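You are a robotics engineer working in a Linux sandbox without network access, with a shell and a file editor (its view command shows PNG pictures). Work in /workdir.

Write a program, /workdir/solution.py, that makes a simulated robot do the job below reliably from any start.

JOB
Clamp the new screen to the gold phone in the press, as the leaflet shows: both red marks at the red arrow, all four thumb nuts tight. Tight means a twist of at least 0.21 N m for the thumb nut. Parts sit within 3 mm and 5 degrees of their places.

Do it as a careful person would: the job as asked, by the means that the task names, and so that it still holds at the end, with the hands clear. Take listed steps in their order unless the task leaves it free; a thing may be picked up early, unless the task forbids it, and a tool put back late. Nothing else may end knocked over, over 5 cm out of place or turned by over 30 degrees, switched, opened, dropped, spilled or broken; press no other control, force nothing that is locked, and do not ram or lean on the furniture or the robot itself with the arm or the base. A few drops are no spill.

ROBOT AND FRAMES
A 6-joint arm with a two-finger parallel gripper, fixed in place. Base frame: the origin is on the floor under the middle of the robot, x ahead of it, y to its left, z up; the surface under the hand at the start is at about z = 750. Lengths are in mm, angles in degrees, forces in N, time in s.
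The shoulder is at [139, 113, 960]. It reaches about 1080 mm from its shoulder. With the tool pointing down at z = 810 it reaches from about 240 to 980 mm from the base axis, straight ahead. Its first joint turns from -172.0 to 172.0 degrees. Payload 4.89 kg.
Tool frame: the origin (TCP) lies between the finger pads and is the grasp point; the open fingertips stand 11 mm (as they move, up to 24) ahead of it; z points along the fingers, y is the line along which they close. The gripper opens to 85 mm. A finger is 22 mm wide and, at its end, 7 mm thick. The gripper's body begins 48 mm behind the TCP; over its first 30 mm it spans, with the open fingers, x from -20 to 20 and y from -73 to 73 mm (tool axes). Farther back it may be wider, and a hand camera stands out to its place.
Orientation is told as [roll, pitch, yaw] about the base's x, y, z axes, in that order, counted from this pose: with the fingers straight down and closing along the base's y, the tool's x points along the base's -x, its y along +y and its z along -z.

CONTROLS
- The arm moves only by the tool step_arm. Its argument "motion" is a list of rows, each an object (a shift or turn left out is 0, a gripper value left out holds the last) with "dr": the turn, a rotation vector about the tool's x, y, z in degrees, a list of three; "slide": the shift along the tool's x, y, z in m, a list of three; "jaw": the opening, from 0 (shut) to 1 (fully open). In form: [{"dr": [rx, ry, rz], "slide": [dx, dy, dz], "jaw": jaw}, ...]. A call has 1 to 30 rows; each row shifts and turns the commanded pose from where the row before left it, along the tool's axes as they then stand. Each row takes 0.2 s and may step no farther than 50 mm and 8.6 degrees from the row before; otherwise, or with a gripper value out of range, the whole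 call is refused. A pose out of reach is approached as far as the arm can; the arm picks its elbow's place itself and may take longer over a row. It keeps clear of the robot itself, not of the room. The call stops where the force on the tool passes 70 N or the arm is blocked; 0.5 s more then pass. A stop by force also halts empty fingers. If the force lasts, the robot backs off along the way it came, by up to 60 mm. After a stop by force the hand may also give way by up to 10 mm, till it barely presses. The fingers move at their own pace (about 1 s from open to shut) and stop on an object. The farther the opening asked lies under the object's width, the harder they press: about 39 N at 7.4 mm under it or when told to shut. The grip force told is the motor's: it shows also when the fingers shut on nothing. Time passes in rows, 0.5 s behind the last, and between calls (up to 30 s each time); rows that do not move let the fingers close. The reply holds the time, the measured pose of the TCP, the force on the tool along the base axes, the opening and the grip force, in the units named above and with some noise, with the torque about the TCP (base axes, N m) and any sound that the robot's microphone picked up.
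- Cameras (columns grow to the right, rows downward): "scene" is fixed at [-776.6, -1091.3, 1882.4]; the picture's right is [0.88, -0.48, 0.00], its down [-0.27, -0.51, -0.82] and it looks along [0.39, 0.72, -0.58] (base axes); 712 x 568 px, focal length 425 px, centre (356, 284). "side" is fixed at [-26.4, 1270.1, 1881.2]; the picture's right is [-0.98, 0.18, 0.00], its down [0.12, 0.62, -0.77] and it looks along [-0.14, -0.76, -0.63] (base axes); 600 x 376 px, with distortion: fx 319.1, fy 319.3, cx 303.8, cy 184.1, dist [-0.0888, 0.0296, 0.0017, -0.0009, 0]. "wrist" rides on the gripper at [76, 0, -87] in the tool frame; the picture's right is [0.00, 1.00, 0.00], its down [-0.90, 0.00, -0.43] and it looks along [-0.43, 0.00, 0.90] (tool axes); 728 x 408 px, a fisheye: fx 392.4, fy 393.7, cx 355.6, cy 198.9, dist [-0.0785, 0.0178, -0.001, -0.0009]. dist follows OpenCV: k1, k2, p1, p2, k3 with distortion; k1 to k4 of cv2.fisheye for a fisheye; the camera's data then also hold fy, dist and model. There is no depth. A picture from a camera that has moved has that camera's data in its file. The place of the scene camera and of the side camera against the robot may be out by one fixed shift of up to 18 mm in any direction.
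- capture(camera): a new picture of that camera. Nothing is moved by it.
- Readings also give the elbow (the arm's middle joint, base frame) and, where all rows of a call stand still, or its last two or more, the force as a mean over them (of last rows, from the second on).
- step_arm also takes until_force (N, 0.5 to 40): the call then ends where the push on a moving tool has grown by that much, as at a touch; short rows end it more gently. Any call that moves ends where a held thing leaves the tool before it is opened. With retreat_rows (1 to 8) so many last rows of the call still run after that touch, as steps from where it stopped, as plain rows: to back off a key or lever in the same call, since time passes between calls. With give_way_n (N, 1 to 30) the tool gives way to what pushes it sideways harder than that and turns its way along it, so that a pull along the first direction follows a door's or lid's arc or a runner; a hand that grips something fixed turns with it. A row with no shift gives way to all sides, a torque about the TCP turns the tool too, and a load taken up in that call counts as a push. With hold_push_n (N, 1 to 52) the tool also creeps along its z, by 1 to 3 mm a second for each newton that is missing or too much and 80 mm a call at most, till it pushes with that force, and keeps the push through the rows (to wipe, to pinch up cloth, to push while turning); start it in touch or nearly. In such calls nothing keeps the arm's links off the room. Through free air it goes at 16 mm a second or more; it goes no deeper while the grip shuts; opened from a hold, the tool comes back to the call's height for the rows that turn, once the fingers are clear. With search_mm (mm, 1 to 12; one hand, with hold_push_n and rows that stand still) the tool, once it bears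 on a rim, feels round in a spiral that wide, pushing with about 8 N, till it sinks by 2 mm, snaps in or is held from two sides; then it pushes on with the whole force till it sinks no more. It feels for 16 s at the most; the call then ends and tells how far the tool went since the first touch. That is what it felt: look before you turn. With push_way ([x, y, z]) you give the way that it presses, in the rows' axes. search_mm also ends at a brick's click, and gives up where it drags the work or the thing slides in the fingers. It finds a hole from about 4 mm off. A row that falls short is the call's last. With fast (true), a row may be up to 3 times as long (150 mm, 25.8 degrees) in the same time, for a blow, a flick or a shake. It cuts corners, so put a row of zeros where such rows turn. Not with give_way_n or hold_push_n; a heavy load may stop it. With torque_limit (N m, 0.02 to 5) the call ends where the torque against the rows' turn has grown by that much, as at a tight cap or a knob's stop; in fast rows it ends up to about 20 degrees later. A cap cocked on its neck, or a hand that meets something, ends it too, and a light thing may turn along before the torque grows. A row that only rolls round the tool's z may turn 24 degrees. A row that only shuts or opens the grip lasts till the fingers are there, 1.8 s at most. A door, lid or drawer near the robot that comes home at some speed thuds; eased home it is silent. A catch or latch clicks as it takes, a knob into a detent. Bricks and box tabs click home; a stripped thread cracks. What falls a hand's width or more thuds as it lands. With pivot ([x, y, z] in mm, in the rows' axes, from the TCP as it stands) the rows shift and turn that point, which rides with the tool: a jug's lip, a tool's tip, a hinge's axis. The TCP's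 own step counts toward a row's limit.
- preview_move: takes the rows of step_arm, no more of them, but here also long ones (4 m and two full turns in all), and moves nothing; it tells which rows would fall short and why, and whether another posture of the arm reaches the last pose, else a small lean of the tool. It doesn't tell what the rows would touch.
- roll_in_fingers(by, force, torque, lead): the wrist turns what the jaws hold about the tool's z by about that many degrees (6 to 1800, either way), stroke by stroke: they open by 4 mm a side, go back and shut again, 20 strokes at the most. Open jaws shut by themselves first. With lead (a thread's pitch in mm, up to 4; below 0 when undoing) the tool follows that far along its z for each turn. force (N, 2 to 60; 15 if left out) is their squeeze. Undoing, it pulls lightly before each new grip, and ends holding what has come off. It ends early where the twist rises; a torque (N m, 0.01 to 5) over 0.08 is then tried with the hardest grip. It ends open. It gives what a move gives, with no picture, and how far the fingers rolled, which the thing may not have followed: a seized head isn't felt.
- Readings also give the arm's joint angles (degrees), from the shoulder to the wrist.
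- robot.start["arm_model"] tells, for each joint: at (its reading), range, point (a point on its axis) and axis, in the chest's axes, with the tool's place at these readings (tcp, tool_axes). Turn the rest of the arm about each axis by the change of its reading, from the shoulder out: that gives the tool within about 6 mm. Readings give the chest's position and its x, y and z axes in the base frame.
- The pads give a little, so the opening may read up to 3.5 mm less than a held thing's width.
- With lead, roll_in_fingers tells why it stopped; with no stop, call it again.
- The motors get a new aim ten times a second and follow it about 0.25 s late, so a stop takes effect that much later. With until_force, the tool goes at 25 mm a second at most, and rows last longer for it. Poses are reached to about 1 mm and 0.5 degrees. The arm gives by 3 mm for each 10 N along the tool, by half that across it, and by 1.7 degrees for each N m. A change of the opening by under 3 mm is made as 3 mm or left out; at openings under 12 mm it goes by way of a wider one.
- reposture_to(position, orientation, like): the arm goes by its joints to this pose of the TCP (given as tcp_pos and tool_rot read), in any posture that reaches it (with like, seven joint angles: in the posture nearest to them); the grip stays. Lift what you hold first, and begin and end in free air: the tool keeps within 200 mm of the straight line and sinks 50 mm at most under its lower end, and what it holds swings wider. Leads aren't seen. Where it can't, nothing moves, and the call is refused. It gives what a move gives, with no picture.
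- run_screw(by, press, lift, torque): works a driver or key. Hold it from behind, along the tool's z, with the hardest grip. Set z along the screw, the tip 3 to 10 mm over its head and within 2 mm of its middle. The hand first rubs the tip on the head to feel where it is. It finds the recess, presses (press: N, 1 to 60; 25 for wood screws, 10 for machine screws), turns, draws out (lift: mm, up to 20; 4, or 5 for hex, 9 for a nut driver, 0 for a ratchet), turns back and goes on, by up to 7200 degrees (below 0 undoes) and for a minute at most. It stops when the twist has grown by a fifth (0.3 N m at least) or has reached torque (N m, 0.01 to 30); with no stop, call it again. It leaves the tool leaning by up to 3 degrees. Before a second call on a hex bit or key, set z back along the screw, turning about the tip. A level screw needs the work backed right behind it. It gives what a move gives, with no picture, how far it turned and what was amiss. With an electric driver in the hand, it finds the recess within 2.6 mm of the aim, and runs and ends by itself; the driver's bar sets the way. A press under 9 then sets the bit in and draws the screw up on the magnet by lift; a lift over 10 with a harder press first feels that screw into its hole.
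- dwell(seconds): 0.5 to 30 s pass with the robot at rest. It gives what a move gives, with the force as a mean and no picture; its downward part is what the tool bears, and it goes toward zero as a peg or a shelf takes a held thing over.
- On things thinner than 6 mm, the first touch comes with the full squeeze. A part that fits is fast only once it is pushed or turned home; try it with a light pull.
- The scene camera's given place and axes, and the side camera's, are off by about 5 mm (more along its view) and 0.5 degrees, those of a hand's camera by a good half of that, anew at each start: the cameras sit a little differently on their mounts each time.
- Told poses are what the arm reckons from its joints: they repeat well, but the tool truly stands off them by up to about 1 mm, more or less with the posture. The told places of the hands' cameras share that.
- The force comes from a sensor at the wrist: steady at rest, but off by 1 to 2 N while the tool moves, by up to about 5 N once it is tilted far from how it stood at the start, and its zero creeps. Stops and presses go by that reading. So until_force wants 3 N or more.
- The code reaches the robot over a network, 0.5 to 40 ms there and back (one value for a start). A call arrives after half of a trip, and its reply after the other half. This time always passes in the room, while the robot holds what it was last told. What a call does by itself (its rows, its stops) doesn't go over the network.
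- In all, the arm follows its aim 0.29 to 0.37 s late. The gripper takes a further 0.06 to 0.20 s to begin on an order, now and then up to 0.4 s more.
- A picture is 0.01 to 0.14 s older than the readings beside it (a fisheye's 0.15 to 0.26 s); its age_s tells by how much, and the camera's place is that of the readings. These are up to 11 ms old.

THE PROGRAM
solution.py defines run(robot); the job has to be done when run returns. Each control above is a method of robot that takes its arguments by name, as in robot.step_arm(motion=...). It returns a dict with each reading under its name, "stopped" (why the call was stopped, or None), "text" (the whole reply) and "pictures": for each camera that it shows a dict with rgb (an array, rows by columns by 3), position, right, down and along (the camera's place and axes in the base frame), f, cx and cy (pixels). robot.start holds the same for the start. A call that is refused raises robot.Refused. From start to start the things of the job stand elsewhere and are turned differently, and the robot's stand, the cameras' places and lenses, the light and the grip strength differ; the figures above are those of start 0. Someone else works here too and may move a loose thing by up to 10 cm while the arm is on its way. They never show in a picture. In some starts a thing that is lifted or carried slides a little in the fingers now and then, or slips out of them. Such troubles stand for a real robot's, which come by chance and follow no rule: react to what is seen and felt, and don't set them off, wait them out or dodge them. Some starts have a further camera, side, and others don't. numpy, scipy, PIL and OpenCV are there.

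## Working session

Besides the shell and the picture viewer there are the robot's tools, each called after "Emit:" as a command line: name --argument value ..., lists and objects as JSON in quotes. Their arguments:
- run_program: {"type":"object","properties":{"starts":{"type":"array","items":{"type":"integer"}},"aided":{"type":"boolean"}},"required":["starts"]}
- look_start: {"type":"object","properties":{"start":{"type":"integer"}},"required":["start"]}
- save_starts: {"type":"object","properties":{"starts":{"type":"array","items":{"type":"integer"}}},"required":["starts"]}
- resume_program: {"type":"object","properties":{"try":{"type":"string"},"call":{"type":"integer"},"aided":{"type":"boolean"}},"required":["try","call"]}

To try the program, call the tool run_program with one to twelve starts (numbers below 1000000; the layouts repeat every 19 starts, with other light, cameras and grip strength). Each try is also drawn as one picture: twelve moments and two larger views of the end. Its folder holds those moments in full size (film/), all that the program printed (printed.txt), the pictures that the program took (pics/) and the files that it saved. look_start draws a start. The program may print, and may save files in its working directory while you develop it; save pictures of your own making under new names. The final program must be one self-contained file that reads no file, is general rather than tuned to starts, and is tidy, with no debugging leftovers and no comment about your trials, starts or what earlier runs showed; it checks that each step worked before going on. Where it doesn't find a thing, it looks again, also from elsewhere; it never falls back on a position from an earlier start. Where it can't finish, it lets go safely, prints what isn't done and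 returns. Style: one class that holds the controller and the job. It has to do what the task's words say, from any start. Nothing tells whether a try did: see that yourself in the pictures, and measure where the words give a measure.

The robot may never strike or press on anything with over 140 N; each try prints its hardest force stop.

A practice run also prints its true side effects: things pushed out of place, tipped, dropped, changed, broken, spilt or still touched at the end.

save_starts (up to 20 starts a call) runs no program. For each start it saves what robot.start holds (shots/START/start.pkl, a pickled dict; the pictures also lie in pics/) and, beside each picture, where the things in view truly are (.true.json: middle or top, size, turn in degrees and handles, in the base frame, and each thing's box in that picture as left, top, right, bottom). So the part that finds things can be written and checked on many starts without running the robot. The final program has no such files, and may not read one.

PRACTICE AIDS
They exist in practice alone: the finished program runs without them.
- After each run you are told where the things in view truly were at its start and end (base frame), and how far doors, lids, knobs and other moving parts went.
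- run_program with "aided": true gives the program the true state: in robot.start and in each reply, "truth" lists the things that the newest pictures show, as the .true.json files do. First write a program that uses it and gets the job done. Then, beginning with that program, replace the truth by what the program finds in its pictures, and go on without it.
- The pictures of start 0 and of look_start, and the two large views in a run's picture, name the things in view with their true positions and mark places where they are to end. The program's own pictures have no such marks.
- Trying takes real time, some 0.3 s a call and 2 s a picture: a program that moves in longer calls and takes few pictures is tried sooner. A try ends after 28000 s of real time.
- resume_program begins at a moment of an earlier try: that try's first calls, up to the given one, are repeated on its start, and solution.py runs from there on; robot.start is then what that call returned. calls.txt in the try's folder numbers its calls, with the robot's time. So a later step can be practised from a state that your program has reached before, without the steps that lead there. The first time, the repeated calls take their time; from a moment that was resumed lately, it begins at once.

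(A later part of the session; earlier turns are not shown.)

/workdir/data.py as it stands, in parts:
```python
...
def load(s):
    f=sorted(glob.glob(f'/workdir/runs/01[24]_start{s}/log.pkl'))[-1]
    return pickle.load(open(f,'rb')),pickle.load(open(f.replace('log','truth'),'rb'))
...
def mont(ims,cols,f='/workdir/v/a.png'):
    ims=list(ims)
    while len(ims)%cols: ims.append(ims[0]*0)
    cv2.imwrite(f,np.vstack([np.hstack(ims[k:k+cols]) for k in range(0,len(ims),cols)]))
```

```bash
cd /workdir && cat t1.py; echo; cat t3.py; echo; cat t5.py; cat pick.py; sed -n 1,60p runs/007_start0/printed.txt | cut -c1-330
```

```text
from data import *
from multiprocessing import Pool
def one(s):
    log,T=load(s); out=[]
    for i,l in enumerate(log):
        if l[0]!='survey': continue
        v=mv(l)
        for part in (PRESS,PHONE,SCREEN,PAD,PLATE,BUFFER,NUT):
            t0=time.time(); F=detect(part,v,{'phone':766,'screen':766,'foam pad':766,'buffer':752,'thumb nut':752}.get(part.name,750)); dt=time.time()-t0
            for pose,sc in F:
                if sc<0.3: continue
                d=[(length(pose[:2,3]-t['centre'][:2]),abs(wrap(bearing(pose[:,0])-t['yaw']-90,part.period)) if part.period else 0) for t in true(T,part)]
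                e,a=min(d); out.append((part.name,s,i,sc,e,a,pose,dt))
    return out
if __name__=='__main__':
    cv2.setNumThreads(1)
    R=sum(Pool(2).map(one,range(19)),[]); pickle.dump(R,open('v/det.pkl','wb'))
    for n in NAMES:
        r=[x for x in R if x[0]==n]; good=[x for x in r if x[4]<14 and x[5]<6]; bad=[x for x in r if not(x[4]<14 and x[5]<6)]
        print(n,'t',np.mean([x[7] for x in r]).round(2),'best per start',np.array([max([x[3] for x in good if x[1]==s],default=0) for s in range(19)]))
        print('   false',len(bad),[(x[1],x[2],round(x[3],2),int(x[4]),int(x[5])) for x in sorted(bad,key=lambda x:-x[3])[:8]])

from data import *
from multiprocessing import Pool
MO=pickle.load(open('v/mount.pkl','rb')); PR=pickle.load(open('v/press.pkl','rb'))
def one(s):
    log,T=load(s); out=[]
    for i,l in enumerate(log):
        for part,tag,z in ((PHONE,'gold phone',16),(SCREEN,'new screen',16),(PAD,'foam pad',16),(PLATE,'pressure plate',0)):
            if l[0]!=tag: continue
            v=mv(l,MO[s]); t=true(T,part)[0]; lev=PR[s][2,3]+z
            pose,sc=detect(part,v,lev,near=np.array(t['centre']),radius=160)[0]
            f=refine(part,pose,[v],(5,5,5,3,3,3)); g=refine(part,pose,[v],(5,5,.5,.3,.3,3))
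            e=[]
            for h in (f,g):
                Tt=flat([*t['centre'][:2],lev],t['yaw']+90)
                if part.period==180 and Tt[:3,0]@tool(l)[:3,0]>0: Tt=Tt@flat((0,0,0),180)
                p=h.pose
                if p[:3,0]@Tt[:3,0]<0: p=p@flat((0,0,0),180)
                d=between(Tt,p); e+=[*d[:3,3],*turn_of(d),h.support]
            out.append((part.name,s,sc,e))
    return out
if __name__=='__main__':
    cv2.setNumThreads(1)
    R=sum(Pool(2).map(one,range(19)),[])
    for n in NAMES:
        r=[x for x in R if x[0]==n]
        if not r: continue
        E=np.array([x[3] for x in r]); print(n,'score min',min(x[2] for x in r).round(2)); print('  mean',E.mean(0)); print('  std ',E.std(0)); print('  max ',abs(E).max(0),'min sup',E[:,6].min())

from data import *
MO=pickle.load(open('v/mount.pkl','rb')); PR=pickle.load(open('v/press.pkl','rb'))
def mk(part,D,H,h):
    n=32 if part is BUFFER else 36
    return SimpleNamespace(**{**vars(part),'outline':np.vstack([circle((0,0),D,n,(0,H),part.tone),circle((0,0),h,10,(H,H),LIGHT,hole=True)])})
for s in range(9,19):
    log,T=load(s); res={}
    for i,l in enumerate(log):
        for part,tag,d0 in ((BUFFER,'yellow buffer',(17.7,12,8.8)),(NUT,'thumb nut',(27.6,13,8.4))):
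            if l[0]!=tag or l[2][2,2]>-.99: continue
            V=[mv(l,MO[s]),mv(log[i-1],MO[s])]; lev=PR[s][2,3]
            t=min(true(T,part),key=lambda t:length(l[1]-t['centre']))
            if t['tilt']: continue
            z=lev+(6 if t['centre'][2]>759 else 0)
            x=np.r_[t['centre'][:2],t['centre'][:2],d0]
            for reach in (6,3,2):
                m=mk(part,*x[4:]); O=[]
                for k,v in enumerate(V):
                    p=flat([*x[2*k:2*k+2],z]); P,_=silhouette(m,p,v); g,u,n,_=find_edges(m,p,v,reach)
                    idx=[np.argmin(abs(P-q).sum(1)) for q in g]; O.append((idx,u,n))
                def r(x):
                    m=mk(part,*x[4:]); o=[]
                    for k,(v,(idx,u,n)) in enumerate(zip(V,O)):
                        p=flat([*x[2*k:2*k+2],z]); o.append(((project(v,transform(p,silhouette(m,p,v)[0][idx]))-u)*n).sum(1))
                    return np.concatenate(o)
                x=least_squares(r,x,loss='soft_l1',f_scale=.4,max_nfev=6).x
            res.setdefault(part.name,[]).append(np.r_[x[4:],length(x[:2]-x[2:4]),x[:2]-t['centre'][:2]])
    print(s,{k:np.mean(v,0) for k,v in res.items()})
import sys,pickle,cv2,numpy as np,glob
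# usage: pick.py cols scale start:id ...
cols=int(sys.argv[1]); sc=float(sys.argv[2]); ims=[]
for a in sys.argv[3:]:
    s,i=a.split(':'); f=sorted(glob.glob(f'runs/01[24]_start{s}/log.pkl'))[-1]; l=pickle.load(open(f,'rb'))[int(i)]
    im=cv2.resize(l[3]['rgb'][...,::-1],None,fx=sc,fy=sc,interpolation=cv2.INTER_CUBIC); cv2.putText(im,f'{a} {l[0]} {np.round(l[1])}',(5,18),0,.55,(255,0,255),2); ims.append(im)
while len(ims)%cols: ims.append(ims[0]*0)
cv2.imwrite('v/a.png',np.vstack([np.hstack(ims[k:k+cols]) for k in range(0,len(ims),cols)]))
===== phone
go [557.1  -7.9 860. ] -> [557.7, -8.0, 859.9] [-0.1, -0.1, 4.4] F [-0.1, -0.1, 0.1] T [0.02, -0.03, 0.02] gap 72.3 0.2  t 1.9 
go [557.1  -7.9 801.5] -> [557.4, -8.3, 801.6] [0.0, -0.2, 4.4] F [0.2, -0.5, -0.4] T [0.08, 0.02, 0.0] gap 72.3 0.1  t 4.0 
go [557.1  -7.9 786.5] -> [557.8, -8.5, 786.6] [0.0, -0.3, 4.4] F [0.0, -0.4, -0.3] T [0.06, -0.01, 0.01] gap 72.3 0.0  t 5.2 
jaw 55 [557.7, -8.5, 786.7] [-0.1, -0.3, 4.4] F [-0.18, -0.01, -0.02] T [-0.05, 0.05, -0.01] gap 58.8 18.8  t 8.1 
go [557.1  -7.9 798.5] -> [557.4, -8.4, 798.5] [-0.1, -0.3, 4.4] F [-0.6, -0.2, -1.7] T [0.03, -0.1, -0.01] gap 58.8 18.4  t 10.2 
go [557.1  -7.9 865. ] -> [557.2, -8.4, 865.1] [-0.1, -0.2, 4.4] F [-0.6, 0.3, -1.8] T [-0.04, -0.09, -0.02] gap 58.8 18.7  t 12.2 
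go [ 605.3 -148.7  865. ] -> [604.7, -149.2, 865.3] [0.1, 0.1, 7.5] F [-0.2, 0.1, -1.6] T [-0.02, -0.03, -0.01] gap 58.8 18.2  t 13.7 
   TRUE gold phone body [605.0, -149.0, 848.0] -82.0 0 [844.0, 853.0]
go [ 605.3 -148.7  807. ] -> [605.3, -149.4, 807.2] [0.1, 0.0, 7.5] F [-0.3, -0.1, -1.6] T [0.01, -0.04, 0.01] gap 58.8 18.5  t 15.8 
go [ 605.3 -148.7  781. ] -> [605.3, -148.9, 786.6] [0.1, 0.0, 7.5] F [-0.7, 0.1, 0.6] T [0.07, -0.11, 0.05] gap 58.8 19.1 stopped in row 7: the force on the tool changed by as much as was aske t 18.8 
   TRUE gold phone body [604.0, -148.0, 771.0] -82.0 0 [766.0, 775.0]
jaw 68 [605.3, -148.9, 786.6] [0.1, 0.0, 8.0] F [-0.15, -0.31, 0.07] T [0.05, -0.04, 0.0] gap 68.4 0.0  t 21.1 
go [ 605.3 -148.7  870. ] -> [604.9, -148.7, 870.6] [0.1, 0.0, 8.0] F [-0.7, 0.3, -0.6] T [-0.04, -0.11, -0.01] gap 68.4 0.2  t 23.4 
   TRUE press base [605.0, -148.0, 781.0] -82.0 0 [750.0, 811.0]
   TRUE gold phone body [605.0, -148.0, 770.0] -82.0 0 [766.0, 775.0]
===== screen
go [549.8  81.5 860. ] -> [548.9, 81.3, 859.7] [-0.2, 0.1, 4.9] F [-0.1, -0.4, -0.5] T [0.05, -0.04, 0.0] gap 68.4 0.2  t 26.4 
go [549.8  81.5 801.1] -> [548.7, 80.7, 800.4] [-0.3, 0.1, 4.9] F [0.0, -0.4, -0.5] T [0.07, 0.0, 0.01] gap 68.4 0.1  t 28.4 
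go [549.8  81.5 786.1] -> [549.1, 80.8, 786.1] [-0.3, 0.0, 4.9] F [0.1, 0.2, 0.2] T [-0.03, 0.01, 0.01] gap 68.4 0.0  t 29.7 
jaw 52 [549.0, 80.8, 786.2] [-0.3, 0.0, 4.9] F [0.21, 0.18, 0.15] T [0.02, 0.06, 0.0] gap 54.3 17.3  t 31.9 
go [549.8  81.5 798.1] -> [548.8, 80.8, 797.8] [-0.3, 0.0, 4.9] F [0.5, 0.3, -1.4] T [-0.04, 0.06, -0.01] gap 54.3 17.0  t 34.0 
go [549.8  81.5 865. ] -> [548.7, 81.0, 864.8] [-0.3, 0.1, 4.9] F [0.0, 0.0, -1.3] T [0.0, -0.01, -0.01] gap 54.3 17.0  t 36.1 
go [ 605.3 -148.7  865. ] -> [604.6, -149.6, 864.9] [-0.4, 0.0, 8.0] F [-0.3, 0.1, -1.0] T [-0.01, -0.04, 0.01] gap 54.3 17.2  t 38.1 
   TRUE new screen [605.0, -148.0, 846.0] -82.0 0 [845.0, 847.0]
go [ 605.3 -148.7  814.8] -> [605.1, -149.6, 814.7] [-0.4, -0.1, 8.0] F [-0.3, 0.7, -1.0] T [-0.09, -0.05, 0.02] gap 54.3 16.8  t 40.2 
go [ 605.3 -148.7  788.8] -> [604.8, -149.2, 795.1] [-0.3, 0.0, 8.0] F [-0.2, -0.1, 0.9] T [0.03, -0.03, 0.0] gap 54.3 17.0 stopped in row 7: the force on the tool changed by as much as was aske t 43.3 
   TRUE new screen [605.0, -149.0, 776.0] -82.0 0 [775.0, 778.0]
jaw 64 [604.8, -149.1, 795.1] [-0.3, 0.0, 8.0] F [-0.14, 0.05, 0.01] T [0.0, -0.03, 0.01] gap 64.8 0.0  t 45.4 
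go [ 605.3 -148.7  870. ] -> [605.8, -148.5, 869.8] [-0.4, 0.0, 8.0] F [-0.5, 0.2, -0.8] T [-0.03, -0.08, -0.01] gap 64.8 0.1  t 47.5 
   TRUE press base [605.0, -148.0, 781.0] -82.0 0 [750.0, 811.0]
   TRUE new screen [605.0, -149.0, 774.0] -82.0 0 [773.0, 776.0]
===== foam
go [678.   47.4 860. ] -> [678.3, 47.1, 860.2] [0.0, -0.2, 94.6] F [-0.4, -0.3, -0.5] T [0.03, -0.07, 0.0] gap 72.9 0.0  t 51.5 
go [678.   47.4 801.5] -> [678.8, 47.1, 801.4] [0.1, -0.1, 94.5] F [0.0, -0.1, 0.0] T [0.02, -0.02, 0.01] gap 72.9 0.0  t 53.5 
go [678.   47.4 786.5] -> [678.7, 46.9, 787.0] [0.1, -0.1, 94.5] F [-0.6, 0.0, 0.0] T [0.0, -0.11, 0.01] gap 72.9 0.1  t 54.8 
jaw 56 [678.8, 46.8, 787.9] [0.1, -0.1, 94.5] F [-0.63, 0.09, 0.3] T [0.0, -0.14, 0.0] gap 55.2 1.3  t 57.2 
go [678.   47.4 798.5] -> [678.7, 46.8, 798.4] [0.1, -0.1, 94.5] F [-0.4, -0.3, -0.1] T [0.05, -0.08, 0.0] gap 55.2 1.5  t 59.3 
go [678.   47.4 865. ] -> [678.3, 46.9, 866.1] [0.0, -0.1, 94.5] F [-0.4, 0.3, -0.9] T [-0.03, -0.07, 0.0] gap 55.2 1.5  t 61.4 
go [ 605.3 -148.7  865. ] -> [606.3, -149.2, 864.6] [0.1, 0.3, 7.8] F [-0.3, 0.5, -0.8] T [-0.05, -0.05, 0.0] gap 55.2 2.0  t 64.4 
   TRUE orange foam pad [607.0, -148.0, 847.0] -82.0 0 [843.0, 852.0]
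go [ 605.3 -148.7  817. ] -> [605.5, -148.7, 816.9] [0.1, 0.2, 7.9] F [0.0, -0.2, 0.0] T [0.02, 0.0, 0.01] gap 55.2 1.6  t 66.4 
go [ 605.3 -148.7  791. ] -> [606.2, -149.0, 796.2] [0.1, 0.2, 7.9] F [0.1, 0.5, -0.2] T [-0.06, -0.01, 0.0] gap 55.2 1.8 stopped in row 7: the force on the tool changed by as much as was aske t 69.6 
   TRUE orange foam pad [606.0, -148.0, 782.0] -82.0 0 [777.0, 786.0]
jaw 68 [606.2, -149.0, 796.5] [0.1, 0.2, 7.9] F [-0.2, 0.55, -0.13] T [-0.08, -0.04, 0.0] gap 68.4 0.0  t 71.7 
go [ 605.3 -148.7  870. ] -> [604.5, -148.0, 870.2] [0.1, 0.1, 7.9] F [-0.1, 0.5, -0.4] T [-0.08, -0.03, -0.01] gap 68.4 0.1  t 73.8 
   TRUE press base [605.0, -148.0, 781.0] -82.0 0 [750.0, 811.0]
   TRUE orange foam pad [606.0, -148.0, 780.0] -82.0 0 [776.0, 784.0]
===== plate
go [ 595.4 -302.4  860. ] -> [594.2, -302.9, 859.7] [0.2, -0.3, 0.0] F [0.0, 0.1, -0.3] T [0.0, -0.01, 0.0] gap 40.5 0.0  t 76.5 
go [ 595.4 -302.4  798.1] -> [594.7, -302.7, 797.5] [0.2, -0.3, 0.0] F [-0.4, 0.0, 0.4] T [0.0, -0.07, 0.01] gap 39.9 0.0  t 78.6 
go [ 595.4 -302.4  783.1] -> [594.5, -302.6, 783.3] [0.1, -0.3, 0.0] F [-0.2, 0.0, 0.6] T [0.01, -0.04, 0.01] gap 39.9 0.2  t 79.8 
jaw 6 [594.4, -302.5, 783.4] [0.1, -0.4, 0.0] F [-0.19, 0.04, 0.72] T [0.19, -0.29, 0.09] gap 18.0 39.0  t 82.3 
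go [ 595.4 -302.4  795.1] -> [594.4, -302.2, 794.7] [0.2, -0.3, 0.0] F [-0.3, 0.1, -4.1] T [-0.02, -0.06, -0.01] gap 18.0 38.3  t 84.4 
go [ 595.4 -302.4  865. ] -> [594.5, -302.6, 865.2] [0.2, -0.3, 0.0] F [0.2, -0.5, -4.0] T [0.08, 0.01, -0.01] gap 18.0 39.1  t 86.5 
go [ 605.3 -148.7  865. ] -> [604.7, -148.6, 864.8] [0.1, -0.2, 7.7] F [0.1, -0.7, -3.4] T [0.11, 0.01, -0.01] gap 18.0 38.7  t 88.1 
   TRUE blue pressure plate [605.0, -148.0, 846.0] -82.0 0 [831.0, 860.0]
go [ 605.3 -148.7  848.1] -> [604.9, -148.8, 847.9] [0.1, -0.2, 7.7] F [-0.5, -0.1, -2.8] T [0.01, -0.08, 0.01] gap 18.0 38.8  t 90.0 
go [ 605.3 -148.7  806.1] -> [605.5, -149.0, 816.3] [0.1, -0.3, 7.7] F [-1.4, -0.3, -1.7] T [0.03, -0.22, 0.03] gap 18.0 39.1 stopped in row 11: the force on the tool changed by as much as was ask t 93.7 
   TRUE blue pressure plate [606.0, -148.0, 798.0] -82.0 0 [783.0, 812.0]
```

```bash
cd /workdir && time python t3.py
```

```text
phone score min 0.71
  mean [-0.51 -0.06  0.28  0.07  0.13  0.    0.95 -0.45 -0.06  0.13  0.01  0.04  0.    0.95]
  std  [0.77 0.68 0.49 0.26 0.31 0.28 0.02 0.74 0.68 0.22 0.04 0.13 0.28 0.02]
  max  [1.94 1.38 1.36 0.5  0.93 0.46 0.96 1.97 1.4  0.6  0.07 0.35 0.48 0.96] min sup 0.8888888888888888
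screen score min 0.64
  mean [ 0.11 -0.09 -0.32 -0.01  0.38 -0.03  0.85 -0.3  -0.09 -0.02 -0.01  0.01 -0.03  0.83]
  std  [1.1  0.92 0.87 0.39 1.11 0.27 0.04 0.65 0.91 0.32 0.05 0.12 0.26 0.05]
  max  [2.05 2.02 2.62 0.78 2.35 0.47 0.96 1.55 2.01 0.61 0.14 0.3  0.47 0.96] min sup 0.7763157894736842
foam pad score min 0.93
  mean [ 0.47 -0.11 -0.32  0.06  0.26 -0.02  1.    0.43 -0.11 -0.21  0.03  0.2  -0.02  1.  ]
  std  [0.75 0.76 0.51 0.55 0.15 0.28 0.   0.72 0.74 0.2  0.09 0.13 0.28 0.  ]
  max  [1.76 1.56 1.22 1.24 0.49 0.52 1.   1.62 1.5  0.5  0.18 0.39 0.52 1.  ] min sup 1.0
pressure plate score min 0.73
  mean [-0.26  0.02 -0.03 -0.02  0.21 -0.16  0.89 -0.26  0.02 -0.06 -0.02  0.17 -0.16  0.88]
  std  [0.69 0.69 0.48 0.09 0.09 0.27 0.03 0.69 0.69 0.31 0.07 0.07 0.27 0.02]
  max  [1.79 1.72 0.96 0.21 0.39 0.55 0.95 1.75 1.72 0.64 0.15 0.33 0.56 0.92] min sup 0.8441558441558441
real	0m11.665s
user	0m17.489s
sys	0m0.904s
```

```bash
cd /workdir && python - <<'E'
from data import *
log=pickle.load(open('runs/007_start0/log.pkl','rb'))
print([(i,l[0]) for i,l in enumerate(log)])
ids=[i for i,l in enumerate(log) if any(k in l[0] for k in ('low','after','placed','done'))][:9]
print(ids)
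mont([log[i][3]['rgb'][...,::-1] for i in ids[:8]],2)
E
```

```text
[(0, 'phone above'), (1, 'phone around'), (2, 'phone gripped'), (3, 'phone lifted'), (4, 'phone over'), (5, 'phone low'), (6, 'phone down'), (7, 'phone released'), (8, 'phone after'), (9, 'screen above'), (10, 'screen around'), (11, 'screen gripped'), (12, 'screen lifted'), (13, 'screen over'), (14, 'screen low'), (15, 'screen down'), (16, 'screen released'), (17, 'screen after'), (18, 'foam above'), (19, 'foam around'), (20, 'foam gripped'), (21, 'foam lifted'), (22, 'foam over'), (23, 'foam low'), (24, 'foam down'), (25, 'foam released'), (26, 'foam after'), (27, 'plate above'), (28, 'plate around'), (29, 'plate gripped'), (30, 'plate lifted'), (31, 'plate over'), (32, 'plate low'), (33, 'plate down'), (34, 'plate released'), (35, 'plate after'), (36, 'look'), (37, 'look')]
[5, 8, 14, 17, 23, 26, 32, 35]
```

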